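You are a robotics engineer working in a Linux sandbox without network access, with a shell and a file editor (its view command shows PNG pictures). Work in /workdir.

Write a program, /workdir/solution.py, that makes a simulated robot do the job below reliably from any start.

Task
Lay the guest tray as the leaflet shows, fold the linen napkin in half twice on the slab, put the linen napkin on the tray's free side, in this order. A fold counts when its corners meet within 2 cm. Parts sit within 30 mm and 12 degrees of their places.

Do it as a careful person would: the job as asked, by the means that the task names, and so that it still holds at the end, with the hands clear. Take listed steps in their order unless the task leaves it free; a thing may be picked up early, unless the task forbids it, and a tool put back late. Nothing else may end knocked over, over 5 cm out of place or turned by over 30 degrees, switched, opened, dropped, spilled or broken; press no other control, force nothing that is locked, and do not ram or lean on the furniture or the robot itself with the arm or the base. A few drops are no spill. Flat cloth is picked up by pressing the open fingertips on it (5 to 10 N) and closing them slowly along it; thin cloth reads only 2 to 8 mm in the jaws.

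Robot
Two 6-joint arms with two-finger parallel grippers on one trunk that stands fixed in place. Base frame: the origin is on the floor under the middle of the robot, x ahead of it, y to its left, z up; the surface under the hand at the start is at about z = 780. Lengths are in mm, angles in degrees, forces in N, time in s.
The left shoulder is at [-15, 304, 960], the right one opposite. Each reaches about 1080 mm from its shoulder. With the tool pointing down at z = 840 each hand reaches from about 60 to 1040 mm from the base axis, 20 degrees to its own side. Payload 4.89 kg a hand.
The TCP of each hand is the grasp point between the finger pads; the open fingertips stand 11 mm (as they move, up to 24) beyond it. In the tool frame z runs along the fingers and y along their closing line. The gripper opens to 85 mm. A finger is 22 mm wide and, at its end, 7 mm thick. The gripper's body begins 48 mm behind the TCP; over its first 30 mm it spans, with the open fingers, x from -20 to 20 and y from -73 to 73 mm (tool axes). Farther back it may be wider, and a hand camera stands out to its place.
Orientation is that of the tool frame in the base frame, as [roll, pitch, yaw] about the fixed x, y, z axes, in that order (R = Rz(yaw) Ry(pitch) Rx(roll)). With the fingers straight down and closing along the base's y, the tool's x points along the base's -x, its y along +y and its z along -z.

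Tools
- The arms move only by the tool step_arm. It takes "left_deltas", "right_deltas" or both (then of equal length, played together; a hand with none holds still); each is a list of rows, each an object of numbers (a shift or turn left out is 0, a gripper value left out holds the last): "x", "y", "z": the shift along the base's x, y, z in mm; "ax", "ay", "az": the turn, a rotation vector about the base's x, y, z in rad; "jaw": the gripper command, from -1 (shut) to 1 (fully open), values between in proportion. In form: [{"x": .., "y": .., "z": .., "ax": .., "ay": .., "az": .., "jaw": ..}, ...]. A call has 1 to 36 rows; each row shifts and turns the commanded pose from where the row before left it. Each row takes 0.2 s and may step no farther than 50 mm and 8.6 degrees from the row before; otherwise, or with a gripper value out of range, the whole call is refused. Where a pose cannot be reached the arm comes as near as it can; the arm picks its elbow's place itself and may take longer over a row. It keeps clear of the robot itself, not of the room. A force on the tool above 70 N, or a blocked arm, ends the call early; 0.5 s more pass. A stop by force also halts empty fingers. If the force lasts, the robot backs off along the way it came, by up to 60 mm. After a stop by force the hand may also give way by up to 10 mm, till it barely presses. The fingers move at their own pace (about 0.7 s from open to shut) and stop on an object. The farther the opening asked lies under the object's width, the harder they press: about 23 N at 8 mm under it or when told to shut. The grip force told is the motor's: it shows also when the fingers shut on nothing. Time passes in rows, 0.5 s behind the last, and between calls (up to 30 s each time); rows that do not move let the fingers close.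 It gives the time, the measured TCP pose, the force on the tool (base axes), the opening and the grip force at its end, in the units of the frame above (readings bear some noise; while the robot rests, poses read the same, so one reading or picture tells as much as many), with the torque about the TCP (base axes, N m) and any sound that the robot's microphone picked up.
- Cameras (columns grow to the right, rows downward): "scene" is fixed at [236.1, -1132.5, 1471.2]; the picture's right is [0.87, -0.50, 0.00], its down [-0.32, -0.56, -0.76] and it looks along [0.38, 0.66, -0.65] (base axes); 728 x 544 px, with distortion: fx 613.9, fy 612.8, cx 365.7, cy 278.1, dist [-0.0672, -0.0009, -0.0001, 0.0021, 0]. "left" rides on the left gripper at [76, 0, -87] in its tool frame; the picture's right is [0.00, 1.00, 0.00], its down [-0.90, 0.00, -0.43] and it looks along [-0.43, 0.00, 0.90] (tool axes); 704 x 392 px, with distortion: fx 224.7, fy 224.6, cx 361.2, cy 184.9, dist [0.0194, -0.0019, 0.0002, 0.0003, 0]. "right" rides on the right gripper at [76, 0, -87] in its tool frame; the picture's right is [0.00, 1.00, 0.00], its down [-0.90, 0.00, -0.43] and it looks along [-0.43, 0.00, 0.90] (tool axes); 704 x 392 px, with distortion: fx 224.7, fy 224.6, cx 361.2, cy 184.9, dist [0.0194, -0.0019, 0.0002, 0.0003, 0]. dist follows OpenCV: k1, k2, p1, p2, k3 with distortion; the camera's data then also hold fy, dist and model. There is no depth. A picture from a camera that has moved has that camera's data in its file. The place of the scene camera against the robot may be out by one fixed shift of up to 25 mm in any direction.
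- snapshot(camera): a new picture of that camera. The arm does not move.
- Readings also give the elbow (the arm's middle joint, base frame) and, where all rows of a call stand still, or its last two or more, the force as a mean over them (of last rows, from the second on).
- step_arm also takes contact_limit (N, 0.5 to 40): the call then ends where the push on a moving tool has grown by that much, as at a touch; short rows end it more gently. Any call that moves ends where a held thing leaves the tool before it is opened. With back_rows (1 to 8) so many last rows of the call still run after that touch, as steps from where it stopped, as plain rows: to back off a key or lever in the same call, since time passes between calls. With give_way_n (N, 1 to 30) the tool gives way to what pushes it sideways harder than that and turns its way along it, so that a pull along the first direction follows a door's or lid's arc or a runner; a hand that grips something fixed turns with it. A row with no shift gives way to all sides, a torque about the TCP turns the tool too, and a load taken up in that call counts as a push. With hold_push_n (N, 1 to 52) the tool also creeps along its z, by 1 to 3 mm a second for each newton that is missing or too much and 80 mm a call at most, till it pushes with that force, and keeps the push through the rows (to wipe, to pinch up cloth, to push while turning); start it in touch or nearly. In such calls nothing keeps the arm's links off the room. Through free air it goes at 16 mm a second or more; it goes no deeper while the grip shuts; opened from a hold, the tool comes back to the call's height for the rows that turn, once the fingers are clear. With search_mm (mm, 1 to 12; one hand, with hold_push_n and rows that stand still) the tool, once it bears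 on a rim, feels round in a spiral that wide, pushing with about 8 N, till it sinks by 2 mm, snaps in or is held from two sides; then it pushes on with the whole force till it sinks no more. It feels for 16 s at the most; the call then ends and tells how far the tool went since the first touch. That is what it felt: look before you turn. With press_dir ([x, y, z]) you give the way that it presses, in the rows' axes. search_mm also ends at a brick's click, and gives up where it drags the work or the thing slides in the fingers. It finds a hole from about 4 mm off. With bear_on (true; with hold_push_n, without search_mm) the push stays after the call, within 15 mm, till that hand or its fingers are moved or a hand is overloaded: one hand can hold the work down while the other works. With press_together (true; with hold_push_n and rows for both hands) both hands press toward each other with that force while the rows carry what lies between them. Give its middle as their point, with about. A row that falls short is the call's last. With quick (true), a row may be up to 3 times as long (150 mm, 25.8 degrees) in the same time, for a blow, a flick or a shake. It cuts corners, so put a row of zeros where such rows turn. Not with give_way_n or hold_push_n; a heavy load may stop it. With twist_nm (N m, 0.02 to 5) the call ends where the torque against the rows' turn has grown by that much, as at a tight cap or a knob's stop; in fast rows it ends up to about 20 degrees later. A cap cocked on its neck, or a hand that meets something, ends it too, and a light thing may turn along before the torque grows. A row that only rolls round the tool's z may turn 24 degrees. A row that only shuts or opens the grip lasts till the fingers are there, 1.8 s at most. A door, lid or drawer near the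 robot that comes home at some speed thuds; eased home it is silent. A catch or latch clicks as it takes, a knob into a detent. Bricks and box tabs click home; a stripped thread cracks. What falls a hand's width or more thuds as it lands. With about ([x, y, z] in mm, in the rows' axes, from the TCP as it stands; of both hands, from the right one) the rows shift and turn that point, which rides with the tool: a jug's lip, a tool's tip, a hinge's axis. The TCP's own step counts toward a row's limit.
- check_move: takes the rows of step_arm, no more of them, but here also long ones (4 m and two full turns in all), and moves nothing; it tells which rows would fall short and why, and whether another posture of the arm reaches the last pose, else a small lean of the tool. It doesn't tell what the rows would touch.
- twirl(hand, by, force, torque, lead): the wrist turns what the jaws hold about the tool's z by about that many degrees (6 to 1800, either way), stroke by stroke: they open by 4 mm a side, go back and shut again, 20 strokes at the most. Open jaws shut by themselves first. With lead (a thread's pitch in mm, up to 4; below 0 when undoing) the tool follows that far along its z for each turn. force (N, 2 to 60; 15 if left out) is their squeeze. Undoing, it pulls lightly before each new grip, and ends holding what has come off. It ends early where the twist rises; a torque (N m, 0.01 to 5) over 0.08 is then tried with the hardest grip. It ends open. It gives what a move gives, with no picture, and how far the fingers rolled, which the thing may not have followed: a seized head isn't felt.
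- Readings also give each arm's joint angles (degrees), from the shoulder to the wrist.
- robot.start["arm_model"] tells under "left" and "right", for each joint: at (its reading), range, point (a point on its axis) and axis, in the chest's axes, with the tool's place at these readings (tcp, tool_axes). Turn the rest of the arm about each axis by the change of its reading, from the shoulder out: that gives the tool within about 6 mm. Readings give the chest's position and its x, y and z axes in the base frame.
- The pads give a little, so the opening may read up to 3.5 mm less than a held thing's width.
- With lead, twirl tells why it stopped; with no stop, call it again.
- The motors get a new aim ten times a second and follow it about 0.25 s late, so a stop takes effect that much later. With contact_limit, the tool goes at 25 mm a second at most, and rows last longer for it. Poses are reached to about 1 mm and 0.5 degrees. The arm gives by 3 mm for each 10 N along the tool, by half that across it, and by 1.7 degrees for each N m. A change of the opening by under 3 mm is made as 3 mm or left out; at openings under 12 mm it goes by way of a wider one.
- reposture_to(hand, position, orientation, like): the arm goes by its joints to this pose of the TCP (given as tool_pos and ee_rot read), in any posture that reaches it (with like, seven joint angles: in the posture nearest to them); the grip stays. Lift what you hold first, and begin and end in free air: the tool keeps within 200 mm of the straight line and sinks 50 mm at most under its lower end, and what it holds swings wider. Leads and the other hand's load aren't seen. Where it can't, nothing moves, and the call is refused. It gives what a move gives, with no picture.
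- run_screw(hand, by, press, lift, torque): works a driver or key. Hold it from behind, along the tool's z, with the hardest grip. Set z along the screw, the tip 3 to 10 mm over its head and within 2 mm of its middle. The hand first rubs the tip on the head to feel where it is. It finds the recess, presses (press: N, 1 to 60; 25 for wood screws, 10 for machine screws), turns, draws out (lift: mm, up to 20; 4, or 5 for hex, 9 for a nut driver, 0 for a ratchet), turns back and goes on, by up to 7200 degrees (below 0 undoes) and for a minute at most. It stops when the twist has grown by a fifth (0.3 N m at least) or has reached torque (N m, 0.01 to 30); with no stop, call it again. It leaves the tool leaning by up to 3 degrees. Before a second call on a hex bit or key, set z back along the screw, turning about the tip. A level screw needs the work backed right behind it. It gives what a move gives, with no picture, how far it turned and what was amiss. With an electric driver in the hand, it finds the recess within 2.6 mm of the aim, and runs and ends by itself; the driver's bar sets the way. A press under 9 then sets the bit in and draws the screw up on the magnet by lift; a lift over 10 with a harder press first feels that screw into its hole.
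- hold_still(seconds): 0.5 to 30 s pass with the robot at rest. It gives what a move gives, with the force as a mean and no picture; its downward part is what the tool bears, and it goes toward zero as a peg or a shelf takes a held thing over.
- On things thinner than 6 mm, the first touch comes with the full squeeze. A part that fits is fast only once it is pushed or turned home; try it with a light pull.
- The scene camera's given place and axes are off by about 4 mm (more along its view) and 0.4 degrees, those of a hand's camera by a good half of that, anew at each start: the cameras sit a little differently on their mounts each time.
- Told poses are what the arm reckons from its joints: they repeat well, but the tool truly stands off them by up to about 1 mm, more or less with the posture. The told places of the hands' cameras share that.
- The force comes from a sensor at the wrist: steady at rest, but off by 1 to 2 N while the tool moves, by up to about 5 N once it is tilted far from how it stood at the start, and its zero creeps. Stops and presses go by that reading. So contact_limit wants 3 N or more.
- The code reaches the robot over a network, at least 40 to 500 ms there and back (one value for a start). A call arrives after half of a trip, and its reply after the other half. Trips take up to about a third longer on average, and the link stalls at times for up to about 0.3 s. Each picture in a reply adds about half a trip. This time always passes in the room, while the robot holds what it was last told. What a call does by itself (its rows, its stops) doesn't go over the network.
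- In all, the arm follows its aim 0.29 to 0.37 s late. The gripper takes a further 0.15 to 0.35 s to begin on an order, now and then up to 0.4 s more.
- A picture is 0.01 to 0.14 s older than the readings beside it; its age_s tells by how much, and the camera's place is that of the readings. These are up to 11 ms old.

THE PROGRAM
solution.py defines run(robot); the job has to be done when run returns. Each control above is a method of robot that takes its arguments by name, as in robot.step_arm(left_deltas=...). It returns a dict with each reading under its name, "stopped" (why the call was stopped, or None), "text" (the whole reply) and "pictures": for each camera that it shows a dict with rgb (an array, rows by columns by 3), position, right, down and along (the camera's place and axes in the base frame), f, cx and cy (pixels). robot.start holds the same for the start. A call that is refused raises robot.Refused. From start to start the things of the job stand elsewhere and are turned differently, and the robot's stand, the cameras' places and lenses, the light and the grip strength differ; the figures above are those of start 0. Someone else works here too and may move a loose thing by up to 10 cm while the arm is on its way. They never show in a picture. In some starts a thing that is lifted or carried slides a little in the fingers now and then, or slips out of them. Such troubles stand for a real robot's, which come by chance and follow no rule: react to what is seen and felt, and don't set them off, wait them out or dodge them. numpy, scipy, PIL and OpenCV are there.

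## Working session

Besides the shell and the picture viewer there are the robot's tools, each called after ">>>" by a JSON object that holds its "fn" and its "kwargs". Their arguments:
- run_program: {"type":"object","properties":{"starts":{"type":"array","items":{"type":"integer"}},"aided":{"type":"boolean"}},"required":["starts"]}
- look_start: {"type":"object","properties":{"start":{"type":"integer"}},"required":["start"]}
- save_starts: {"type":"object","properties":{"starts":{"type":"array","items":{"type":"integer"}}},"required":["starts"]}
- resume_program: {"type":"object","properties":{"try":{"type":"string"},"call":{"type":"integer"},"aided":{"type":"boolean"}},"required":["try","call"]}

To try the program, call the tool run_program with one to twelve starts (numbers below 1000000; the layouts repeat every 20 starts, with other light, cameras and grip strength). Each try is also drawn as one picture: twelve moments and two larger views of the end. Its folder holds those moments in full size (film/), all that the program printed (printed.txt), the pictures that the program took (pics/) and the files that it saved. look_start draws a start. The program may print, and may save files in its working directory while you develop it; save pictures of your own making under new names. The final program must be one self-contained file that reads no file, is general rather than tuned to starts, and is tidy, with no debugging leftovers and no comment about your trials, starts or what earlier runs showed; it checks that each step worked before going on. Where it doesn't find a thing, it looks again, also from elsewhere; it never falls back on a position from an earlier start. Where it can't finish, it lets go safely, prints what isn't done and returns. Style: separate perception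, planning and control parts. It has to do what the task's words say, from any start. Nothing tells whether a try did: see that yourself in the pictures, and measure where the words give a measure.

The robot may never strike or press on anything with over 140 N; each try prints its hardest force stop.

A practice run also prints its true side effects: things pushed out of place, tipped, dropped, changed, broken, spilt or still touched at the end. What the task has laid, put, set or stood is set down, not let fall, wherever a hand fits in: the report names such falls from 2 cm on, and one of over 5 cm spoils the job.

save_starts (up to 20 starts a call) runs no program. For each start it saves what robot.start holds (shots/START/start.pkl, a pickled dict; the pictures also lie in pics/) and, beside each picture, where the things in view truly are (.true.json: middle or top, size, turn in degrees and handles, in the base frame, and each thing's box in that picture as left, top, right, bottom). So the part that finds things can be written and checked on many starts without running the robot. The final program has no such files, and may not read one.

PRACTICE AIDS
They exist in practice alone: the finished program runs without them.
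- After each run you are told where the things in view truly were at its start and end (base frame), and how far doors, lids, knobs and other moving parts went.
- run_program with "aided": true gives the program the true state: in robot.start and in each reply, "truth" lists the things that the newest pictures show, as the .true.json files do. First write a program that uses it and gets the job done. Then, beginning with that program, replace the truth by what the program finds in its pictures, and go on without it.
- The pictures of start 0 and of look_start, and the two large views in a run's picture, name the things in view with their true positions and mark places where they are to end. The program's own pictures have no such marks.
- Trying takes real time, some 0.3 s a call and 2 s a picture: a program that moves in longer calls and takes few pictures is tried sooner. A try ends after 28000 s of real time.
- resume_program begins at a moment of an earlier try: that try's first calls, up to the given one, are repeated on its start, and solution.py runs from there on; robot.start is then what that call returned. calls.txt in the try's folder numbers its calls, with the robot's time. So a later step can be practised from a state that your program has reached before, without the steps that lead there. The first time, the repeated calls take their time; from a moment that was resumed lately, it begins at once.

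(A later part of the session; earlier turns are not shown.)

```bash
cd /workdir && cat src/c_cloth_view.py src/e_cloth_plan.py src/f_control.py
```

```text
CORNER_SIGNS = np.array([(1, 1), (-1, 1), (-1, -1), (1, -1)])


def top_view(view, middle, half, z, cell=2.0):
    """The view's channels on a level square (rows along x, columns along y), and its points."""
    ticks = np.arange(-half, half + 1, cell)
    xy = middle + grid(ticks, ticks).reshape(len(ticks), len(ticks), 2)
    return view.colours(at_height(xy, z)), xy


@dataclass
class Tip:
    """A pointed place on the napkin's border, with its angle and the direction that halves it."""
    xy: np.ndarray
    angle: float
    inward: float
    index: int


@dataclass
class Silhouette:
    """The napkin from above: its anticlockwise border, its area and its centre."""
    border: np.ndarray
    area: float
    centre: np.ndarray
    whole: bool

    def tips(self, bluntest=140, arm=24):
        before, after = (bearing((np.roll(self.border, shift, 0) - self.border).T) for shift in (arm, -arm))
        angles = (before - after) % 360
        sharpest = np.min([np.roll(angles, shift) for shift in range(-arm, arm + 1)], 0)
        return [Tip(self.border[i], angles[i], after[i] + angles[i] / 2, i)
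                for i in np.flatnonzero((angles == sharpest) & (angles < bluntest))]

    def bulge(self, first, second):
        """How far the border between two tips strays from their chord, the straighter way round."""
        strays = abs((self.border - first.xy) @ towards(bearing(second.xy - first.xy) + 90))
        low, high = sorted((first.index, second.index))
        return min(strays[low:high + 1].max(), np.r_[strays[high:], strays[:low + 1]].max())

    def rectangle(self):
        """The rectangle along the middles of its sides, as a thing with its two half lengths."""
        _, _, turn = cv2.minAreaRect(self.border.astype(np.float32))
        box = Thing("napkin", self.centre, turn)
        for _ in range(3):
            local = box.local(self.border)
            half = abs(local).max(0)
            ends, slopes = np.zeros((2, 2, 2))
            for axis, (k, sign) in product((0, 1), enumerate((-1, 1))):
                side = local[(sign * local[:, axis] > 0) & (abs(local[:, 1 - axis]) < 0.7 * half[1 - axis])]
                slopes[axis, k], ends[axis, k] = np.polyfit(side[:, 1 - axis], side[:, axis], 1)
            lean = np.average(slopes.mean(1) * [-1, 1], weights=half[::-1] ** 2)
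            box = replace(box, xy=box.point(*ends.mean(1)), turn=box.turn + np.degrees(np.arctan(lean)))
        half = np.diff(ends)[:, 0] / 2
        return (box, half) if half[0] > half[1] else (replace(box, turn=box.turn + 90), half[::-1])

    def gaps(self, points):
        """How far each point lies outside of the border."""
        border = self.border.astype(np.float32)
        return np.array([-cv2.pointPolygonTest(border, tuple(map(float, xy)), True) for xy in points])

    def overhangs(self, along):
        """How far the cloth near each corner stands out over the two sides that lie across a direction."""
        box, half = self.rectangle()
        if abs(wrap(box.turn - along, 180)) > 45:
            box, half = replace(box, turn=box.turn + 90), half[::-1]
        local = replace(box, turn=along + wrap(box.turn - along, 180)).local(self.border)
        return np.array([np.max((local * signs - half)[length(local * signs - half) < 22, 0], initial=-22)
                         for signs in CORNER_SIGNS])


def grown(mask, size):
    return cv2.dilate(mask.astype(np.uint8), np.ones((size, size))) > 0


def napkin_silhouette(view, middle, half, foot=SLAB, allowed=None):
    """The largest pale green patch round the middle that lies on the red slab or on the tray."""
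    colours, xy = top_view(view, middle, half, foot + 2, 1.5)
    seen = colours[..., SEEN] > 0.99
    allowed = seen if allowed is None else seen & allowed(xy)
    red, blue = cv2.GaussianBlur(colours[..., RED], (0, 0), 1.2), colours[..., BLUE]
    green = allowed & (red < 0.04) & (colours[..., BRIGHT] > 4.3) & (red + blue < -0.2) & (blue < -0.08)
    _, labels, stats, _ = cv2.connectedComponentsWithStats(cv2.erode(green.astype(np.uint8), np.ones((5, 5))))
    cores = [labels == i for i in np.argsort(-stats[:, cv2.CC_STAT_AREA]) if i and stats[i, cv2.CC_STAT_AREA] > 600]
    cores = [core for core in cores
             if foot > SLAB or (red[grown(core, 41) & ~grown(core, 21)] > 0.2).mean() > 0.5]
    if not cores:
        return None
    core = cores[0]
    level = np.median(colours[core, BRIGHT])
    ground = np.median(colours[allowed & grown(core, 61) & ~core, BRIGHT])
    lit = ramp(colours[..., BRIGHT], min(ground, level - 0.8), level)
    cloth = allowed & (red < np.median(red[core]) - 0.02 + 0.25 * lit) & (lit > (0.0 if foot == SLAB else 0.55)) & (blue < -0.06)
    cloth = cv2.morphologyEx(cloth.astype(np.uint8), cv2.MORPH_OPEN, cv2.getStructuringElement(cv2.MORPH_CROSS, (3, 3)))
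    cloth = cv2.morphologyEx(cloth, cv2.MORPH_CLOSE, np.ones((5, 5)))
    _, labels = cv2.connectedComponents(cloth)
    patch = (labels == np.bincount(labels[core]).argmax()).astype(np.uint8)
    contour = max(cv2.findContours(patch, cv2.RETR_EXTERNAL, cv2.CHAIN_APPROX_NONE)[0], key=len)[:, 0]
    border = xy[contour[:, 1], contour[:, 0]]
    if cv2.contourArea(border.astype(np.float32), oriented=True) < 0:
        border = border[::-1]
    moments = cv2.moments(border.astype(np.float32))
    visible = cv2.erode(seen.astype(np.uint8), np.ones((7, 7)), borderValue=0)
    return Silhouette(border, moments["m00"], np.array([moments["m10"], moments["m01"]]) / moments["m00"],
                      bool(visible[contour[:, 1], contour[:, 0]].all()))


# ---------------------------------------------------------------- planning: the napkin

NAPKIN = 275.0
# The openings from which the jaws gather one ply and two.
BITE, WIDE_BITE = 40.0, 68.0
# The folded napkin is taken by a pleat: the opening that gathers it, and how far it is behind the spine.
PLEAT, PLEAT_INSET = 61.0, 26.0
# The pleat's way along the tray: place, height, and the lean that keeps its ridge in line with the trailing edge.
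TOW = ((-300, 18, 5), (-260, 37, 13), (-200, 37, 13), (-150, 33, 6), (-100, 26, -2), (-60, 18, -4), (-43, 14, 0))


def bench_of(tray):
    """The middle of the slab's stretch left of the tray, which both hands reach."""
    return np.array([max(tray.xy[0] + 35, 545), tray.xy[1] + 460])


def corners_of(box, half):
    return np.array([box.point(*(half * signs)) for signs in CORNER_SIGNS])


@dataclass
class Drape:
    """Pinch cloth, lift it, turn it and lay it down, so that it trails behind the hands.

    grips holds each hand's (x, y, yaw). The cloth lies toward `tail` from them and hangs down by
    `hang`. It is laid by moving toward `heading`, dragged by `drag`, until the hands are at `end`,
    `rest` above the slab. The fingers lean toward each other by `splay`, and back by the two
    `pitches`, at the beginning and at the end of the laying.
    """
    grips: dict
    tail: float
    end: np.ndarray
    heading: float
    hang: float
    drag: float
    height: float = 40
    rest: float = 24
    pitches: tuple = (0, 0)
    splay: float = 0
    slack: float = 0
    bite: float = BITE

    @property
    def middle(self):
        return np.mean([grip[:2] for grip in self.grips.values()], 0)

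    @property
    def span(self):
        return sum(length(grip[:2] - self.middle) for grip in self.grips.values())

    @property
    def laid_centre(self):
        return self.end - self.hang / 2 * towards(self.heading)

    def poses(self, xy, z, turned, stretch=0.0, pitch=0.0, opening=0.0):
        turn = turned * wrap(self.heading + 180 - self.tail)
        frame, poses = Thing("napkin", xy, turn), {}
        for hand, (x, y, yaw) in self.grips.items():
            offset = (x, y) - self.middle
            point = frame.point(*(offset + stretch / 2 * offset / max(length(offset), 1)))
            lean = self.splay * (xy - point) / max(length(offset), 1) - pitch * towards(self.heading)
            ridge = towards(yaw + turn)
            free = np.outer(ridge, ridge) if opening else np.eye(2)
            poses[hand] = within_reach(
                hand, lambda more: tip_pose(point, z, yaw + turn, free @ (lean + more), opening), point)
        return poses

    def hover(self, z):
        return self.poses(self.middle, z, 0, opening=self.bite)

    def slackening(self):
        """The hands' shifts that leave enough cloth between them for their inner fingers to gather."""
        return {hand: self.slack * (self.middle - grip[:2]) / max(self.span, 1) for hand, grip in self.grips.items()}

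    def lifting(self, stretch=0.0):
        top = SLAB + self.hang + self.height
        start = self.end - (self.hang + self.drag + 20) * towards(self.heading)
        return [self.poses(self.middle, SLAB + 60, 0, stretch)] + [
            self.poses(self.middle + (start - self.middle) * share, top, share, stretch, share * self.pitches[0])
            for share in (0, 0.33, 0.67, 1)]

    def laying(self, stretch=0.0):
        heights = self.hang * np.array([1, 0.92, 0.62, 0.25, 0])
        backs = heights + self.drag * np.array([1, 0.7, 0.25, 0.1, 0]) - [0, 0, 12, 12, 0]
        pitches = np.interp((0, 0.1, 0.5, 0.9, 1), (0, 1), self.pitches)
        return [self.poses(self.end - back * towards(self.heading), SLAB + z, 1, stretch, pitch)
                for back, z, pitch in zip(backs, heights + [12, 0, 0, 0, self.rest], pitches)]

    def merit(self, things):
        """The least room on the way, up to what is ample, and that less a little for turning and leaning."""
        first = self.hover(SLAB + 5)
        slackened = {hand: shifted(first[hand], at_height(shift, 0.0)) for hand, shift in self.slackening().items()}
        room = min(room_at(first, things, self.bite), room_at(slackened, things, self.bite), 20)
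        for poses in self.lifting(-self.slack) + self.laying() if room > 0 else ():
            room = min(room, room_at(poses, things, 0))
        awkward = sum(abs(p[3]) / 60 + length(p[4:]) / 2 for p in first.values())
        askew = abs(wrap(self.heading, 180)) / 10 * (len(first) - 1)
        return room, room - awkward - askew - abs(wrap(self.heading + 180 - self.tail)) / 30


def best_drape(drapes, things, flips=(0, 180)):
    """The best of the drapes, with each hand either way round; None if there is no room for any."""
    options = []
    for drape in drapes:
        for turns in product(flips, repeat=len(drape.grips)):
            grips = {hand: (x, y, unwound(hand, pose((x, y), SLAB, yaw + turn))[3])
                     for (hand, (x, y, yaw)), turn in zip(drape.grips.items(), turns)}
            room, merit = replace(drape, grips=grips).merit(things)
            if room > 0:
                options.append((merit, replace(drape, grips=grips)))
    return max(options, key=lambda option: option[0])[1] if options else None


def tip_grip(tip):
    """Where a tip of the cloth is pinched, and the yaw that closes the jaws along it."""
    return (*(tip.xy + 30 * towards(tip.inward)), tip.inward + 90)


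def plan_hang(seen, tips, bench, things):
    """Lift the cloth by the first tip that a hand can take, or else anywhere, and draw it out on the bench."""
    ends = (((-100, 85), 125), ((-100, -105), -125))
    others = [Tip(xy + share * (seen.centre - xy), 180, bearing(seen.centre - xy), 0)
              for share in (0, 0.4) for xy in seen.border[::len(seen.border) // 12]]
    for tip in tips + others:
        drape = best_drape([Drape({hand: tip_grip(tip)}, tip.inward, bench + end, heading, 345, 25, height=100)
                            for hand in HANDS for end, heading in ends], things)
        if drape:
            return drape
    raise Failure("the napkin is out of reach")


def two_handed(first, second, tails, centre, hang, drag, headings, **manner):
    """Drapes with the two grips, that leave the middle of what hangs near the centre."""
    return [Drape(dict(zip(hands, (first, second))), tail, centre + (hang / 2 - 15) * towards(heading) + (drag / 4, 0),
                  heading, hang, drag, **manner)
            for hands in (HANDS, HANDS[::-1]) for tail in tails for heading in headings
            if abs(wrap(heading + 180 - tail)) < 100]


def plan_by_tips(first, second, centre, bench, things, over=False):
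    """Lift the cloth by two tips and lay it on the bench, with the same face up or turned over."""
    across = bearing(second.xy - first.xy) + 90
    body = (centre - first.xy) @ towards(across)
    tails = [across + turn + 180 * over for turn, sign in ((0, 1), (180, -1)) if sign * body > -20]
    square = replace(second, inward=across + 180 * (abs(wrap(second.inward - across)) > 90))
    for tip, splay in ((second, 0), (second, 14), (square, 14)):
        drape = best_drape(two_handed(tip_grip(first), tip_grip(tip), tails, bench, 238, 45, (0, 180, -25, 25, 155, 205),
                                      splay=splay, slack=np.clip(length(tip.xy - first.xy) - 200, 0, 30)), things)
        if drape:
            return drape
    return None


def plan_spread(seen, anchor, bench, things):
    """Lift the cloth by the anchor tip and one that may be the next corner, or else lies on its hem."""
    def span(tip):
        return length(tip.xy - anchor.xy)

    tips = [tip for tip in seen.tips(160) if 130 < span(tip) < NAPKIN + 15]
    hems = [tip for tip in tips if span(tip) > NAPKIN - 50 and tip.angle < 140 and seen.bulge(anchor, tip) < 22]
    corners = [tip for tip in tips if tip.angle < 108]
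    shoulders = [tip for tip in tips if seen.bulge(anchor, tip) < 14]
    ranked = (sorted(hems, key=lambda tip: tip.angle + seen.bulge(anchor, tip))
              + sorted(corners, key=lambda tip: tip.angle) + sorted(shoulders, key=span)[::-1])
    return next(filter(None, (plan_by_tips(anchor, tip, seen.centre, bench, things) for tip in ranked)), None)


def plan_turning_over(seen, bench, things):
    """Lift the open cloth by its best two corners and lay it the other way up, which brings tucks on top."""
    corners = corners_of(*seen.rectangle())
    gaps, inwards = np.maximum(seen.gaps(corners), 0), bearing((seen.centre - corners).T)
    tips = [Tip(corner + gap * towards(inward), 90, inward, 0) for corner, gap, inward in zip(corners, gaps, inwards)]
    return next(filter(None, (plan_by_tips(tips[i - 1], tips[i], seen.centre, bench, things, over=True)
                              for i in np.argsort(gaps + np.roll(gaps, 1)))), None)


def plan_stroke(xy, inward, things):
    """The hand, and its pose above the point, that opens its fingertips along a corner's diagonal."""
    drape = best_drape([Drape({hand: (*xy, inward + 90)}, inward, xy + 30 * towards(inward), inward + 180, 20, 0)
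                        for hand in HANDS], things)
    return drape.hover(SLAB + 70) if drape else {}


def plan_first_fold(box, half, smooth_side, bench, things):
    """Lift the middle line by its ends and lay both halves down together, the smoother one below."""
    for headings in ((22, 202), (8, 188, 35, 215)):
        drapes = []
        for axis, sign in product((0, 1), (1, -1)):
            line, below = box.turn + 90 * axis, box.turn + 90 * axis + 90 * sign
            smooth = np.cos(np.radians(below - smooth_side))
            middle = box.xy + smooth * (half[1 - axis] - NAPKIN / 2 + 2) * towards(below)
            grips = [(*(middle + end * (half[axis] - 18) * towards(line)), line) for end in (1, -1)]
            drapes += two_handed(*grips, [below + 180], bench, 116, 150, headings, pitches=(0, 10), rest=7)
        drape = (best_drape([drape for drape in drapes if abs(wrap(drape.tail - smooth_side)) > 120], things)
                 or best_drape(drapes, things))
        if drape:
            return drape
    return None


def plan_second_fold(box, half, tray, things):
    """Lift the strip's middle by its ends, the cameras outward, and lay it in line with the tray's free side."""
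    line = wrap(box.turn + 90, 180)
    near, far = (box.xy + end * (half[1] - 18) * towards(line) for end in (-1, 1))
    drapes = [Drape({"right": (*near, line), "left": (*far, line + 180)}, line + 90, tray.point(u, FREE_SIDE[1] + v),
                    tray.turn + askew, 111.5, drag, rest=16, pitches=(30, 30), splay=15, bite=WIDE_BITE)
              for u, v, askew, drag in ((-345, 0, 0, 90), (-320, 0, 0, 70), (-320, 10, 8, 60), (-320, 20, 16, 60),
                                        (-345, 50, 0, 90), (-345, 100, 0, 90))]
    return next(filter(None, (best_drape([drape], things, flips=(0,)) for drape in drapes)), None)


def plan_tow(square, tray, things):
    """The right hand's low way from a pleat at the spine, over the rim, to the free side; None if it is barred."""
    pleat = square.point(NAPKIN / 4 - PLEAT_INSET, 0)
    grasp = tip_pose(pleat, square.foot + 14, square.turn, opening=PLEAT)
    way = [tip_pose(tray.point(u, FREE_SIDE[1]), SLAB + z, tray.turn, lean * towards(tray.turn), 12)
           for u, z, lean in TOW if u > tray.local(pleat)[0] + 10]
    if room_at({"right": grasp}, things, PLEAT) > 0 and room_along({"right": [grasp] + way}, things, 12) > 0:
        return [grasp] + way
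    return None


def plan_slide(square, tray, things):
    """The right hand's poses before and after it slides the napkin home on the tray; None if it is barred."""
    goal = Thing("napkin", tray.point(*FREE_SIDE), tray.turn)
    for point, yaw in product(((0, 0), (35, 0), (-35, 0), (0, -35), (0, 35)), (0, 90)):
        way = [tip_pose(t.point(*point), TRAY_FLOOR + 14, t.turn + yaw, opening=BITE) for t in (square, goal)]
        if min(room_at({"right": p}, things, BITE) for p in way) > 5:
            return way
    return None
# ---------------------------------------------------------------- control

def jaw(opening):
    return float(np.clip(opening / 42.5 - 1, -1, 1))


def row(shift=(0, 0, 0), turn=(0, 0, 0)):
    return dict(zip(("x", "y", "z", "ax", "ay", "az"), map(float, (*shift, *turn))))


def rows_between(poses):
    return [row(b[:3] - a[:3], Rotation.from_matrix(tool_axes(b) @ tool_axes(a).T).as_rotvec())
            for a, b in zip(poses, poses[1:])]


class Arms:
    """Both arms, with their latest readings."""

    def __init__(self, robot):
        self.robot, self.readings = robot, robot.start
        self.camera_offsets = {hand: np.zeros(3) for hand in HANDS}

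    def pose(self, hand):
        axes = Rotation.from_euler("xyz", self.readings[f"{hand}_ee_rot"], degrees=True).as_matrix()
        lean = np.degrees(np.arccos(np.clip(-axes[2, 2], -1, 1))) * towards(bearing(axes[:, 2]))
        yaw = -bearing(tool_axes(pose((0, 0), 0, 0, lean)).T @ axes[:, 0])
        joints = self.readings[f"{hand}_joint angles"]
        wound = SIDES[hand] * (joints[6] - joints[0])
        return np.r_[self.readings[f"{hand}_tool_pos"], wound + wrap(yaw - wound), lean]

    def poses(self):
        return {hand: self.pose(hand) for hand in HANDS}

    def opening(self, hand):
        return self.readings[f"{hand}_width"]

    def look(self, hand):
        picture = self.robot.snapshot(camera=hand)["pictures"][hand]
        return View(picture, self.pose(hand), self.opening(hand), self.camera_offsets[hand])

    def send(self, rows, **options):
        """Play the hands' rows; False if something stopped them."""
        for first in range(0, len(next(iter(rows.values()))), 36):
            self.readings = self.robot.step_arm(**{f"{hand}_deltas": rows[hand][first:first + 36] for hand in rows},
                                                **options)
            if self.readings["stopped"]:
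                return False
        return True

    def move(self, paths, step=40, opening=None, **options):
        """Take the hands through their poses together; False if they did not get to the last."""
        cut = in_steps([[self.pose(hand), *path] for hand, path in paths.items()], step, 8)
        rows = {hand: rows_between(poses) for hand, poses in zip(paths, cut)}
        for hand in paths if opening is not None else ():
            rows[hand][0]["jaw"] = jaw(opening)
        return self.send(rows, **options) and all(
            length(self.pose(hand)[:3] - path[-1][:3]) < 8 for hand, path in paths.items())

    def grip(self, hands, opening):
        self.send({hand: [{"jaw": jaw(opening)}] for hand in hands})

    def withdraw(self, hands, distance=0.0):
        """Draw the fingers back along themselves, then up to the travelling level."""
        backs = {hand: drawn_back(self.pose(hand), distance) for hand in hands}
        self.move({hand: [p, at_level(p, max(p[2], TRAVEL_LEVEL))] for hand, p in backs.items()}, step=25)

    def travel(self, goals, things, opening=85, rest=True):
        """Bring empty hands to their poses; a hand that has none goes to rest, or else stays."""
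        resting = {hand: resting_pose(hand) for hand in HANDS if rest and hand not in goals}
        paths, room = transit(self.poses(), goals | resting, things, opening)
        if room < 4 and resting and goals:
            self.move(transit(self.poses(), resting, things, opening)[0])
            paths, room = transit(self.poses(), goals, things, opening)
        return self.move(paths, opening=opening)

    def press(self, rows, force=8):
        """Come down on cloth, and play the hands' rows while pressing on it."""
        for part in ({hand: [row()] * 5 for hand in rows}, rows):
            self.send(part, hold_push_n=force, press_dir=[0, 0, -1])

    def bite(self, shifts):
        """Press the open fingertips on cloth, shift them and shut them along it."""
        closing = [{"jaw": jaw(opening)} for opening in (*np.linspace(BITE - 4, 12, 6), 0)]
        self.press({hand: [row(at_height(shift / 3, 0.0))] * 3 + closing for hand, shift in shifts.items()})
        self.send({hand: [row(3 * UP), row(), row()] for hand in shifts})
        self.grip(shifts, 0)

    def pinch(self, shifts):
        """Take hold of one ply, with a second bite for a hand that hardly has any; True if all hold it."""
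        self.bite(shifts)
        weak = {hand: np.zeros(2) for hand in shifts if self.opening(hand) < 1.3}
        if weak:
            self.send({hand: [row(2 * UP), {"jaw": jaw(BITE)}] for hand in weak})
            self.bite(weak)
        return self.holding(shifts)

    def work_jaws(self, hands, first, last):
        """Press the fingertips on cloth, which then follows them as they close or open."""
        openings = np.linspace(first, last, 1 + int(abs(last - first) / 4))[1:]
        self.press({hand: [{"jaw": jaw(opening)} for opening in openings] + [row()] * 2 for hand in hands})

    def raise_ridge(self, hands, first, last):
        self.work_jaws(hands, first, last)
        self.send({hand: [row(3 * UP), row(), row()] for hand in hands})

    def gather(self, hands):
        """Take hold of two plies. A crease made first lets the wide bite raise them as one ridge."""
        self.send({hand: [row(7 * UP), row(), {"jaw": jaw(BITE + 1)}] for hand in hands})
        self.work_jaws(hands, BITE, 12)
        self.smooth({hand: np.zeros(2) for hand in hands}, 14, BITE + 3)
        self.send({hand: [row(7 * UP), row(), {"jaw": jaw(WIDE_BITE)}] + [row()] * 3 + [row(-6 * UP)] for hand in hands})
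        self.raise_ridge(hands, WIDE_BITE, 12)
        return self.clasp(hands, (4.0, 9, 3.0), 1.5)

    def pleat(self, hand):
        """Take hold of four plies."""
        self.raise_ridge([hand], PLEAT, 16)
        return self.clasp([hand], (12, 8, 4, 0), 4.5) and self.holding([hand])

    def haul(self, hand, way):
        """Follow the way with held cloth, and grip harder if it slackens; True if it got there."""
        for _ in range(3):
            if self.move({hand: way}, step=14):
                return True
            self.grip([hand], 0)
            if not self.holding([hand]):
                break
            way = [p for p in way if length(p[:2] - way[-1][:2]) <= length(self.pose(hand)[:2] - way[-1][:2])]
        return False

    def clasp(self, hands, openings, force):
        """Try the openings until the jaws press with this force; a hard squeeze would wedge inner plies out."""
        for opening in openings:
            self.grip(hands, opening)
            hands = [hand for hand in hands if self.readings[f"{hand}_grip_force"] < force]
            if not hands:
                return True
        return False

    def holding(self, hands):
        return all(0.6 < self.opening(hand) < 16 for hand in hands)

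    def smooth(self, shifts, first, last, force=8):
        """Press the fingertips on cloth and open them along it, while the hands shift."""
        openings = np.linspace(max(first + 5, 14), last, round((last - first) / 6))
        self.press({hand: [dict(row(at_height(shift / len(openings), 0.0)), jaw=jaw(opening)) for opening in openings]
                    + [row()] * 3 for hand, shift in shifts.items()}, force)

    def set_down(self):
        """Lower whatever a hand still holds until it rests, and let go of it."""
        for hand in HANDS:
            if self.opening(hand) > 0.6 and self.readings[f"{hand}_grip_force"] > 0.9:
                self.move({hand: [at_level(self.pose(hand), SLAB + 30)]}, step=5, contact_limit=5)
                self.grip([hand], self.opening(hand) + 16)
                self.withdraw([hand], 25)
```

```bash
cd /workdir && sed -n '/DONE fold_again/,$p' runs/077_start108/log.txt | head -70 | cut -c1-250; ls runs/077_start108/*serve*; cat dev/raw.py
```

```text
[612] DONE fold_again True sb0 [[484, 45, 784], [491, 35, 786], [480, 36, 781], [485, 42, 781]] W 12.0
[616] tray True [ 600.6 -410.3] -90 s0.60 err [-2.4 -1.3] 0 tilt 0
[620]   seen 57 area 0.27 True rect [552.5 -26.5] 91.7 [145.3 140.5] gaps [3.8 0.3 2.6 0.7] [[484, 45, 784], [491, 35, 786], [480, 36, 781], [485, 42, 781]]
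[627]       push 5 [(61.2, 5.5)]
[633]       push 13 [(16.7, 9.1)]
[634]     bite [16.4] [[483, 36, 784], [490, 26, 785], [479, 27, 781], [483, 34, 781]]
[634]       > pre12 [(61.2, 0.1), (16.4, 0.9)] [[483, 36, 784], [490, 26, 785], [479, 27, 781], [483, 34, 781]] W 12.0 top [(27.0, [9.0, 4.0, 4.0, 6.0])]
[636]       > grip12 [(61.2, 0.0), (12.1, 2.7)] [[482, 34, 784], [490, 24, 785], [479, 26, 781], [483, 32, 781]] W 13.0 top [(26.0, [10.0, 4.0, 4.0, 6.0])]
[636]       > pre8 [(61.2, 0.0), (12.1, 2.7)] [[482, 34, 784], [490, 24, 785], [479, 26, 781], [483, 32, 781]] W 13.0 top [(26.0, [10.0, 4.0, 4.0, 6.0])]
[637]       > grip8 [(61.2, 0.0), (8.8, 5.7)] [[482, 32, 784], [490, 22, 785], [479, 24, 781], [483, 30, 781]] W 13.0 top [(27.0, [4.0, 4.0, 5.0, 9.0])]
[639] STOPPED stopped in row 6 (right hand): the held thing left the tool; the commanded pose is now the measured one
[639]     off 228.8 False {'right': [-2.0, 228.1, 17.8, -0.1, -0.1, -11.7]}
[639]       > pre0 [(61.2, 0.0), (8.5, 0.0)] [[483, -2, 784], [490, -12, 785], [479, -10, 781], [483, -4, 781]] W 12.0 top [(31.0, [5.0, 4.0, 4.0, 10.0])]
[641]       > grip0 [(61.2, 0.1), (0.0, 26.3)] [[483, -2, 784], [490, -12, 785], [479, -10, 781], [483, -4, 781]] W 12.0 top [(31.0, [5.0, 4.0, 4.0, 10.0])]
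[641]       > pre30 [(61.2, 0.1), (0.0, 26.3)] [[483, -2, 784], [490, -12, 785], [479, -10, 781], [483, -4, 781]] W 12.0 top [(31.0, [5.0, 4.0, 4.0, 10.0])]
[642]       > grip30 [(61.2, 0.1), (30.1, 0.0)] [[483, -2, 784], [490, -12, 785], [479, -10, 781], [483, -4, 781]] W 12.0 top [(31.0, [5.0, 4.0, 4.0, 10.0])]
[644]   towed [[483, -2, 784], [490, -12, 785], [479, -10, 781], [483, -4, 781]] W 12.0 [(31.0, [5.0, 4.0, 4.0, 10.0])]
[649] tray True [ 601.2 -410.4] -90 s0.62 err [-1.8 -1.4] 0 tilt 0
[656]   seen 60 area 0.22 True rect [548.6 -67.5] 90.1 [140.7 119.6] gaps [ 3.4 11.6 10.7  4.8] [[483, -2, 784], [490, -12, 785], [479, -10, 781], [483, -4, 781]]
[664]       push 5 [(61.6, 7.1)]
[668]       push 13 [(16.0, 7.8)]
[670]     bite [16.0] [[488, -9, 784], [497, -18, 785], [486, -18, 781], [489, -11, 781]]
[670]       > pre12 [(61.2, 0.0), (16.0, 1.1)] [[488, -9, 784], [497, -18, 785], [486, -18, 781], [489, -11, 781]] W 13.0 top [(42.0, [3.0, 4.0, 7.0, 5.0])]
[671]       > grip12 [(61.2, 0.1), (12.4, 1.4)] [[488, -10, 784], [498, -19, 785], [487, -19, 781], [489, -12, 781]] W 13.0 top [(43.0, [2.0, 4.0, 7.0, 5.0])]
[671]       > pre8 [(61.2, 0.1), (12.4, 1.4)] [[488, -10, 784], [498, -19, 785], [487, -19, 781], [489, -12, 781]] W 13.0 top [(43.0, [2.0, 4.0, 7.0, 5.0])]
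[673]       > grip8 [(61.2, 0.1), (8.8, 4.8)] [[489, -11, 784], [498, -20, 785], [487, -20, 781], [490, -14, 781]] W 13.0 top [(44.0, [2.0, 4.0, 9.0, 5.0])]
[676] STOPPED stopped in row 11 (right hand): the held thing left the tool; the commanded pose is now the measured one
[676]     off 147.4 False {'right': [-0.5, 146.0, 19.8, 0.1, -0.0, -10.5]}
[676]       > pre0 [(61.2, 0.0), (7.9, 0.0)] [[487, -64, 784], [495, -74, 785], [485, -74, 781], [488, -67, 781]] W 13.0 top [(42.0, [4.0, 4.0, 4.0, 9.0])]
[678]       > grip0 [(61.2, 0.1), (0.0, 26.7)] [[487, -64, 784], [495, -74, 785], [485, -74, 781], [488, -67, 781]] W 13.0 top [(42.0, [4.0, 4.0, 4.0, 9.0])]
[678]       > pre30 [(61.2, 0.1), (0.0, 26.7)] [[487, -64, 784], [495, -74, 785], [485, -74, 781], [488, -67, 781]] W 13.0 top [(42.0, [4.0, 4.0, 4.0, 9.0])]
[680]       > grip30 [(61.2, 0.1), (30.1, 0.0)] [[487, -64, 784], [495, -74, 785], [485, -74, 781], [488, -67, 781]] W 13.0 top [(42.0, [4.0, 4.0, 4.0, 9.0])]
[681]   towed [[487, -64, 784], [495, -74, 785], [485, -74, 781], [488, -67, 781]] W 13.0 [(42.0, [4.0, 4.0, 4.0, 9.0])]
[685] tray True [ 600.7 -410.2] -90 s0.62 err [-2.3 -1.2] 0 tilt 0
[689]   seen 62 area 0.06 True rect [ 358.  -188.3] 91.0 [129.4  34.4] gaps [ 1.2 -1.2  7.8  3.7] [[487, -64, 784], [495, -74, 785], [485, -74, 781], [488, -67, 781]]
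[689] DONE serve False sb0 [[487, -64, 784], [495, -74, 785], [485, -74, 781], [488, -67, 781]] W 13.0
[689] DRAPE spread {'right': [359.0, -150.0, 22.0]} tail -68 end [535.7 134.8] head 125 hang 345 room [20.  19.2]
[698]       push 5 [(40.3, 10.6)]
[701]       push 10 [(0.0, 0.1)]
[704]     bite [0.0] [[487, -64, 784], [495, -74, 785], [485, -74, 781], [488, -67, 781]]
[708]       push 5 [(40.0, 0.5)]
[711]       push 10 [(0.0, 0.4)]
[714]     bite [0.0] [[487, -64, 784], [495, -74, 785], [485, -74, 781], [488, -67, 781]]
[714]   pinch [0.0] [[487, -64, 784], [495, -74, 785], [485, -74, 781], [488, -67, 781]]
[714]   laid [] [0.0] [[487, -64, 784], [495, -74, 785], [485, -74, 781], [488, -67, 781]] W 13.0
[721]   seen 63 area 0.20 True rect [ 556.5 -122.4] 90.0 [130.3 113.6] gaps [ 4.6 10.3 12.7  7.9] [[487, -64, 784], [495, -74, 785], [485, -74, 781], [488, -67, 781]]
[721] DRAPE spread {'right': [515.0, -84.0, 58.0]} tail -32 end [535.7 134.8] head 125 hang 345 room [20.  18.3]
[729]       push 5 [(40.3, 8.7)]
[732]       push 10 [(2.3, 7.9)]
[735]     bite [2.0] [[500, -72, 781], [507, -80, 782], [497, -81, 780], [499, -75, 781]]
[735]   pinch [2.0] [[500, -72, 781], [507, -80, 782], [497, -81, 780], [499, -75, 781]]
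[749]   laid ['right'] [2.3] [[692, 103, 781], [531, 138, 796], [575, -6, 785], [713, -140, 781]] W 333.0
[753]       push 5 [(2.3, 8.7)]
[756]       push 11 [(50.4, 6.9)]
[758]     off 3.0 True {'right': [-0.0, -0.2, -3.0, 0.0, 0.0, 0.0]}
[764]   seen 64 area 0.80 True rect [616.7  23.1] 80.6 [248.3 235.8] gaps [-4.  60.4 -1.3 28.4] [[691, 107, 781], [507, 176, 781], [566, 1, 783], [708, -136, 781]]
[764] DRAPE spread {'right': [690.0, -108.0, 31.0], 'left': [585.0, -81.0, -39.0]} tail 438 end [543.   49.8] head 180 hang 238 room [12. -3.]
[774]       push 5 [(40.3, 6.9), (40.0, 7.2)]
[780]       push 10 [(2.0, 6.7), (2.0, 9.1)]
[783]     bite [2.0, 2.0] [[696, 100, 781], [510, 164, 781], [558, -4, 785], [700, -120, 781]]
[783]   pinch [2.0, 2.0] [[696, 100, 781], [510, 164, 781], [558, -4, 785], [700, -120, 781]]
[792]     guarded False [[4.3, 127.9, 5.6], [-9.8, -128.5, 4.6]] [2.0, 2.0]
[798]   laid ['right', 'left'] [2.0, 2.0] [[765, -27, 781], [783, 92, 815], [618, 145, 790], [533, -9, 793]] W 271.0
[802]       push 5 [(2.0, 8.1), (2.0, 7.8)]
[805]       push 11 [(50.8, 8.8), (50.0, 7.2)]
[807]     off 4.9 True {'right': [-1.3, -0.2, -3.7, -0.1, -0.3, -0.1], 'left': [-2.4, 0.9, -4.2, 0.0, -0.4, 0.2]}
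[814]   seen 66 area 0.66 True rect [628.1  64.2] 180.6 [250.4 198.5] gaps [11.8  7.8 31.8 16.9] [[766, -26, 781], [773, 113, 786], [585, 145, 793], [500, -23, 781]]
[814] DRAPE spread {'left': [741.0, 103.0, -69.0], 'right': [739.0, -4.0, 50.0]} tail 177 end [751.   49.8] head 0 hang 238 room [12. -2.]
[825]       push 5 [(40.9, 9.0), (40.9, 8.9)]
[833]       push 10 [(2.9, 7.8), (1.6, 7.8)]
runs/077_start108/p057_right_serve.pkl
runs/077_start108/p059_right_serve.pkl
runs/077_start108/p060_right_serve.pkl
runs/077_start108/p062_right_serve.pkl
# python dev/raw.py cols scale x0 x1 y0 y1 pkl...
import sys,pickle,cv2,numpy as np
c,sc,x0,x1,y0,y1=int(sys.argv[1]),float(sys.argv[2]),*map(int,sys.argv[3:7]); ims=[]
for f in sys.argv[7:]:
    im=cv2.resize(pickle.load(open(f,'rb'))[0]['rgb'][y0:y1,x0:x1,::-1],None,fx=sc,fy=sc,interpolation=cv2.INTER_CUBIC); cv2.putText(im,f.split('/')[-2][:3]+'s'+f.split('/')[-2][9:]+' '+f.split('/')[-1][:-4],(3,14),0,0.45,(0,255,255)); ims.append(im)
while len(ims)%c: ims.append(ims[0]*0)
cv2.imwrite('/workdir/tmp/a.png',np.vstack([np.hstack(ims[i:i+c]) for i in range(0,len(ims),c)]))
```

```bash
cd /workdir && sed -n '/DONE fold_once True/,$p' runs/077_start110/log.txt | head -50 | cut -c1-250; echo; sed -n '/DONE fold_again/,$p' runs/077_start113/log.txt | head -40 | cut -c1-250
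```

```text
[653] DONE fold_once True sb1 [[601, -83, 781], [499, 171, 790], [503, 173, 782], [605, -81, 781]] W 274.0
[657] tray True [ 551.3 -387.5] -91 s0.62 err [0.3 0.5] 0 tilt 0
[661]   seen 59 area 0.50 True rect [612.8  69.2] 112.2 [273.8 136.4] gaps [ 0.8  4.1 -0.7  0.9] [[601, -83, 781], [499, 171, 790], [503, 173, 782], [605, -81, 781]]
[666]   seen 60 area 0.49 True rect [611.1  68.6] 112.4 [274.5 135.5] gaps [ 1.1  4.7 -0.5  0.9] [[601, -83, 781], [499, 171, 790], [503, 173, 782], [605, -81, 781]]
[666] DRAPE fold_again {'right': [566.0, 50.0, 22.0], 'left': [658.0, 88.0, -158.0]} tail 112 end [508.  -41.9] head -91 hang 112 room [ 12.  -15.7]
[681]       push 5 [(41.1, 7.5), (41.7, 8.4)]
[690]       push 9 [(10.8, 8.5), (10.8, 6.7)]
[692]       push 5 [(10.8, 7.5), (10.8, 8.7)]
[695]       push 8 [(43.5, 7.6), (43.5, 7.2)]
[699]       push 5 [(68.7, 7.7), (68.7, 7.9)]
[705]       push 16 [(12.0, 8.3), (11.7, 9.1)]
[706]     bite [11.1, 11.1] [[594, -56, 781], [511, 145, 786], [512, 151, 781], [593, -55, 781]]
[706]       > pre4 [(11.1, 1.1), (11.1, 1.1)] [[594, -56, 781], [511, 145, 786], [512, 151, 781], [593, -55, 781]] W 223.0 top [(31.0, [1.0, 9.0, 1.0, 1.0])]
[708]       > grip4 [(5.7, 10.5), (3.3, 10.4)] [[590, -56, 781], [514, 140, 785], [514, 148, 781], [593, -55, 781]] W 218.0 top [(30.0, [5.0, 7.0, 1.0, 1.0])]
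[710] STOPPED stopped in row 3 (left hand): the held thing left the tool; the commanded pose is now the measured one
[711]   laid [] [3.3, 3.9] [[581, -38, 781], [521, 118, 785], [521, 121, 781], [580, -35, 781]] W 170.0
[711]       > pre20 [(3.9, 4.1), (3.3, 10.8)] [[581, -38, 781], [521, 118, 785], [521, 121, 781], [580, -35, 781]] W 170.0 top [(39.0, [1.0, 3.0, 1.0, 1.0])]
[713]       > grip20 [(20.1, 0.1), (20.4, 0.0)] [[580, -38, 781], [521, 119, 785], [521, 121, 781], [580, -35, 781]] W 170.0 top [(42.0, [1.0, 3.0, 1.0, 1.0])]
[720]   seen 61 area 0.30 True rect [611.8  65.5] 109.4 [166.7 135.3] gaps [2.3 4.5 3.3 2. ] [[580, -38, 781], [521, 119, 785], [521, 121, 781], [580, -35, 781]]
[720] DONE fold_again False sb1 [[580, -38, 781], [521, 119, 785], [521, 121, 781], [580, -35, 781]] W 170.0
[720] DRAPE spread {'right': [593.0, -7.0, -20.0], 'left': [634.0, 138.0, -27.0]} tail 342 end [493.6  72.5] head 180 hang 238 room [ 2.2 -1. ]
[731]       push 5 [(39.9, 6.6), (40.5, 9.3)]
[739]       push 10 [(2.1, 6.7), (2.1, 7.9)]
[742]     bite [2.1, 2.1] [[589, -12, 781], [545, 131, 792], [535, 131, 781], [589, -10, 780]]
[742]   pinch [2.1, 2.1] [[589, -12, 781], [545, 131, 792], [535, 131, 781], [589, -10, 780]]
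[756]     guarded False [[-3.2, 59.0, 2.8], [0.6, -57.2, 3.6]] [1.5, 2.1]
[761]   laid ['right', 'left'] [1.5, 2.1] [[509, -64, 793], [521, 162, 781], [508, 242, 784], [684, 42, 781]] W 306.0
[765]       push 5 [(2.1, 6.1), (1.5, 9.1)]
[768]       push 11 [(50.7, 7.5), (50.7, 8.7)]
[770]     off 3.8 True {'right': [-0.6, -1.1, -3.6, -0.1, 0.1, -0.7], 'left': [-1.4, 0.7, -2.3, 0.0, 0.2, 0.5]}
[774]   seen 62 area 0.48 True rect [558.8  87.9] 122.6 [168.8 142.2] gaps [ 34.2 -21.5 -10.6  12.5] [[505, -73, 781], [524, 164, 781], [518, 246, 784], [683, 42, 781]]
[774] DRAPE spread {'right': [652.0, 47.0, 87.0], 'left': [513.0, 214.0, -5.0]} tail 220 end [701.6  72.5] head 0 hang 238 room [17.7 14.9]
[783]       push 5 [(40.5, 8.3), (40.5, 9.0)]
[797]       push 10 [(2.7, 7.2), (2.4, 7.0)]
[799]     bite [2.1, 2.7] [[494, -65, 781], [533, 164, 780], [529, 238, 785], [655, 55, 780]]
[799]   pinch [2.1, 2.7] [[494, -65, 781], [533, 164, 780], [529, 238, 785], [655, 55, 780]]
[810]     guarded False [[0.5, 43.7, -0.4], [-0.0, -44.1, -0.2]] [2.4, 1.5]
[816]   laid ['right', 'left'] [2.4, 1.5] [[508, 3, 786], [608, 235, 781], [678, 176, 784], [706, -60, 792]] W 311.0
[820]       push 5 [(1.5, 8.5), (2.1, 7.4)]
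[823]       push 11 [(50.1, 3.4), (50.7, 7.8)]
[825]     off 4.0 True {'right': [-0.3, -0.6, -3.9, -0.0, 0.1, -0.1], 'left': [-0.4, -0.1, -1.9, 0.0, -0.0, 0.1]}
[829]   seen 63 area 0.69 True rect [633.2  68.7] 77.1 [207.5 183.5] gaps [  2.2  12.  -12.6  29.8] [[499, 2, 786], [605, 236, 781], [680, 171, 783], [748, -78, 785]]
[829] DRAPE spread {'left': [529.0, 17.0, -60.0], 'right': [732.0, -53.0, 36.0]} tail 72 end [493.6  72.5] head 180 hang 238 room [12.  8.]
[838]       push 5 [(40.8, 10.1), (40.8, 8.7)]
[848]       push 10 [(1.5, 8.9), (2.4, 8.0)]
[850]     bite [1.5, 2.1] [[532, 8, 780], [597, 233, 781], [679, 167, 784], [724, -56, 780]]
[850]   pinch [1.5, 2.1] [[532, 8, 780], [597, 233, 781], [679, 167, 784], [724, -56, 780]]
[859]     guarded False [[-2.0, -64.8, -0.0], [-1.2, 64.6, -0.3]] [1.5, 2.1]
[865]   laid ['left', 'right'] [1.5, 2.1] [[483, 170, 785], [711, 206, 797], [721, -46, 784], [484, -36, 794]] W 332.0
[869]       push 5 [(1.5, 7.6), (2.1, 9.0)]

[653] DONE fold_again True sb1 [[456, 190, 781], [450, 199, 781], [454, 196, 781], [453, 197, 795]] W 16.0
[656] tray True [ 422.9 -253.9] -92 s0.63 err [-0.1  0.1] -1 tilt 0
[660]   seen 67 area 0.26 True rect [387.5 132.2] 88.4 [141.3 137.9] gaps [-0.2  0.1  1.   3.9] [[456, 190, 781], [450, 199, 781], [454, 196, 781], [453, 197, 795]]
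[665]       push 5 [(61.5, 6.7)]
[668]       push 13 [(16.0, 7.0)]
[669]     bite [15.3] [[458, 183, 781], [453, 192, 781], [457, 188, 781], [458, 181, 795]]
[669]       > pre12 [(61.2, 0.1), (15.3, 2.1)] [[458, 183, 781], [453, 192, 781], [457, 188, 781], [458, 181, 795]] W 18.0 top [(26.0, [1.0, 8.0, 12.0, 10.0])]
[670]       > grip12 [(61.2, 0.1), (12.2, 2.9)] [[458, 181, 781], [454, 191, 781], [458, 187, 781], [458, 180, 795]] W 18.0 top [(27.0, [1.0, 6.0, 3.0, 12.0])]
[670]       > pre8 [(61.2, 0.1), (12.2, 2.9)] [[458, 181, 781], [454, 191, 781], [458, 187, 781], [458, 180, 795]] W 18.0 top [(27.0, [1.0, 6.0, 3.0, 12.0])]
[672]       > grip8 [(61.2, 0.1), (9.2, 6.3)] [[459, 180, 781], [454, 189, 781], [458, 186, 781], [458, 178, 795]] W 18.0 top [(27.0, [1.0, 13.0, 12.0, 16.0])]
[679]       push 5 [(7.5, 3.1)]
[683]       push 14 [(77.2, 2.9)]
[684]   towed [[434, -70, 802], [434, -69, 806], [438, -70, 804], [435, -79, 807]] W 10.0 [(27.0, [14.0, 24.0, 4.0, 3.0])]
[688] tray True [ 422.6 -253.8] -92 s0.65 err [-0.4  0.2] -1 tilt 0
[691]   seen 69 area 0.25 True rect [ 388.4 -142.3] 13.1 [139.7 137.5] gaps [4.3 2.4 5.  6.7] [[434, -70, 802], [434, -69, 806], [438, -70, 804], [435, -79, 807]]
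[696]       push 5 [(40.1, 0.1)]
[698]       push 7 [(40.1, 5.2)]
[700]   slid [[440, -84, 784], [439, -82, 784], [442, -87, 784], [438, -98, 799]] W 22.0
[704] tray True [ 423.1 -253.7] -92 s0.64 err [0.1 0.3] -1 tilt 0
[710]   seen 72 area 0.25 True rect [ 382.9 -156.5] 5.5 [138.7 138.5] gaps [6.2 2.1 6.5 9.5] [[440, -84, 784], [439, -82, 784], [442, -87, 784], [438, -98, 799]]
[710] DONE serve False sb1 [[440, -84, 784], [439, -82, 784], [442, -87, 784], [438, -98, 799]] W 22.0
[710] DRAPE spread {'left': [429.0, -197.0, 43.0]} tail 133 end [445.  101.3] head -125 hang 345 room [19.3 16. ]
[718]       push 5 [(40.5, 7.5)]
[722]       push 10 [(7.5, 7.3)]
[725]     bite [7.1] [[449, -93, 784], [448, -92, 784], [451, -97, 784], [450, -111, 800]]
[725]   pinch [7.1] [[449, -93, 784], [448, -92, 784], [451, -97, 784], [450, -111, 800]]
[741]   laid ['left'] [3.7] [[533, 156, 781], [539, 172, 781], [547, 80, 781], [535, 85, 788]] W 92.0
[745]       push 5 [(3.7, 6.2)]
[748]       push 11 [(51.3, 8.8)]
[749]     off 3.8 True {'left': [-0.9, -0.0, -3.7, 0.0, -0.4, -0.8]}
[754]   seen 74 area 0.30 True rect [464.9 154.5] 100.0 [168.3 130. ] gaps [ 9.5 29.3  0.9 40.2] [[526, 148, 781], [532, 164, 781], [543, 74, 781], [526, 81, 783]]
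[754] DRAPE spread {'left': [450.0, 233.0, -13.0], 'right': [519.0, 94.0, 51.0]} tail 205 end [660.2 206.3] head 0 hang 238 room [20.  18.1]
[763]       push 5 [(40.5, 9.5), (40.5, 7.8)]
[771]       push 10 [(1.4, 8.6), (2.0, 7.0)]
[773]     bite [1.4, 2.0] [[530, 157, 781], [540, 173, 781], [541, 91, 781], [517, 95, 792]]
[773]   pinch [1.4, 2.0] [[530, 157, 781], [540, 173, 781], [541, 91, 781], [517, 95, 792]]
[792]     guarded True [[-3.0, 0.3, -0.7], [3.2, -1.5, -0.7]] [0.7, 1.7]
[797]   laid ['left', 'right'] [0.7, 1.7] [[429, -11, 781], [478, 33, 781], [688, 25, 811], [663, 36, 814]] W 263.0
[800]       push 5 [(0.7, 8.8), (1.7, 8.2)]
[804]       push 11 [(45.9, 6.1), (50.7, 8.3)]
```

```bash
cd /workdir && python dev/raw.py 2 1.3 0 704 0 392 runs/077_start108/p057* runs/077_start108/p060* runs/077_start108/p062* runs/077_start108/p063* runs/077_start110/p061* runs/077_start113/p072*
```

```text
(no output)
```

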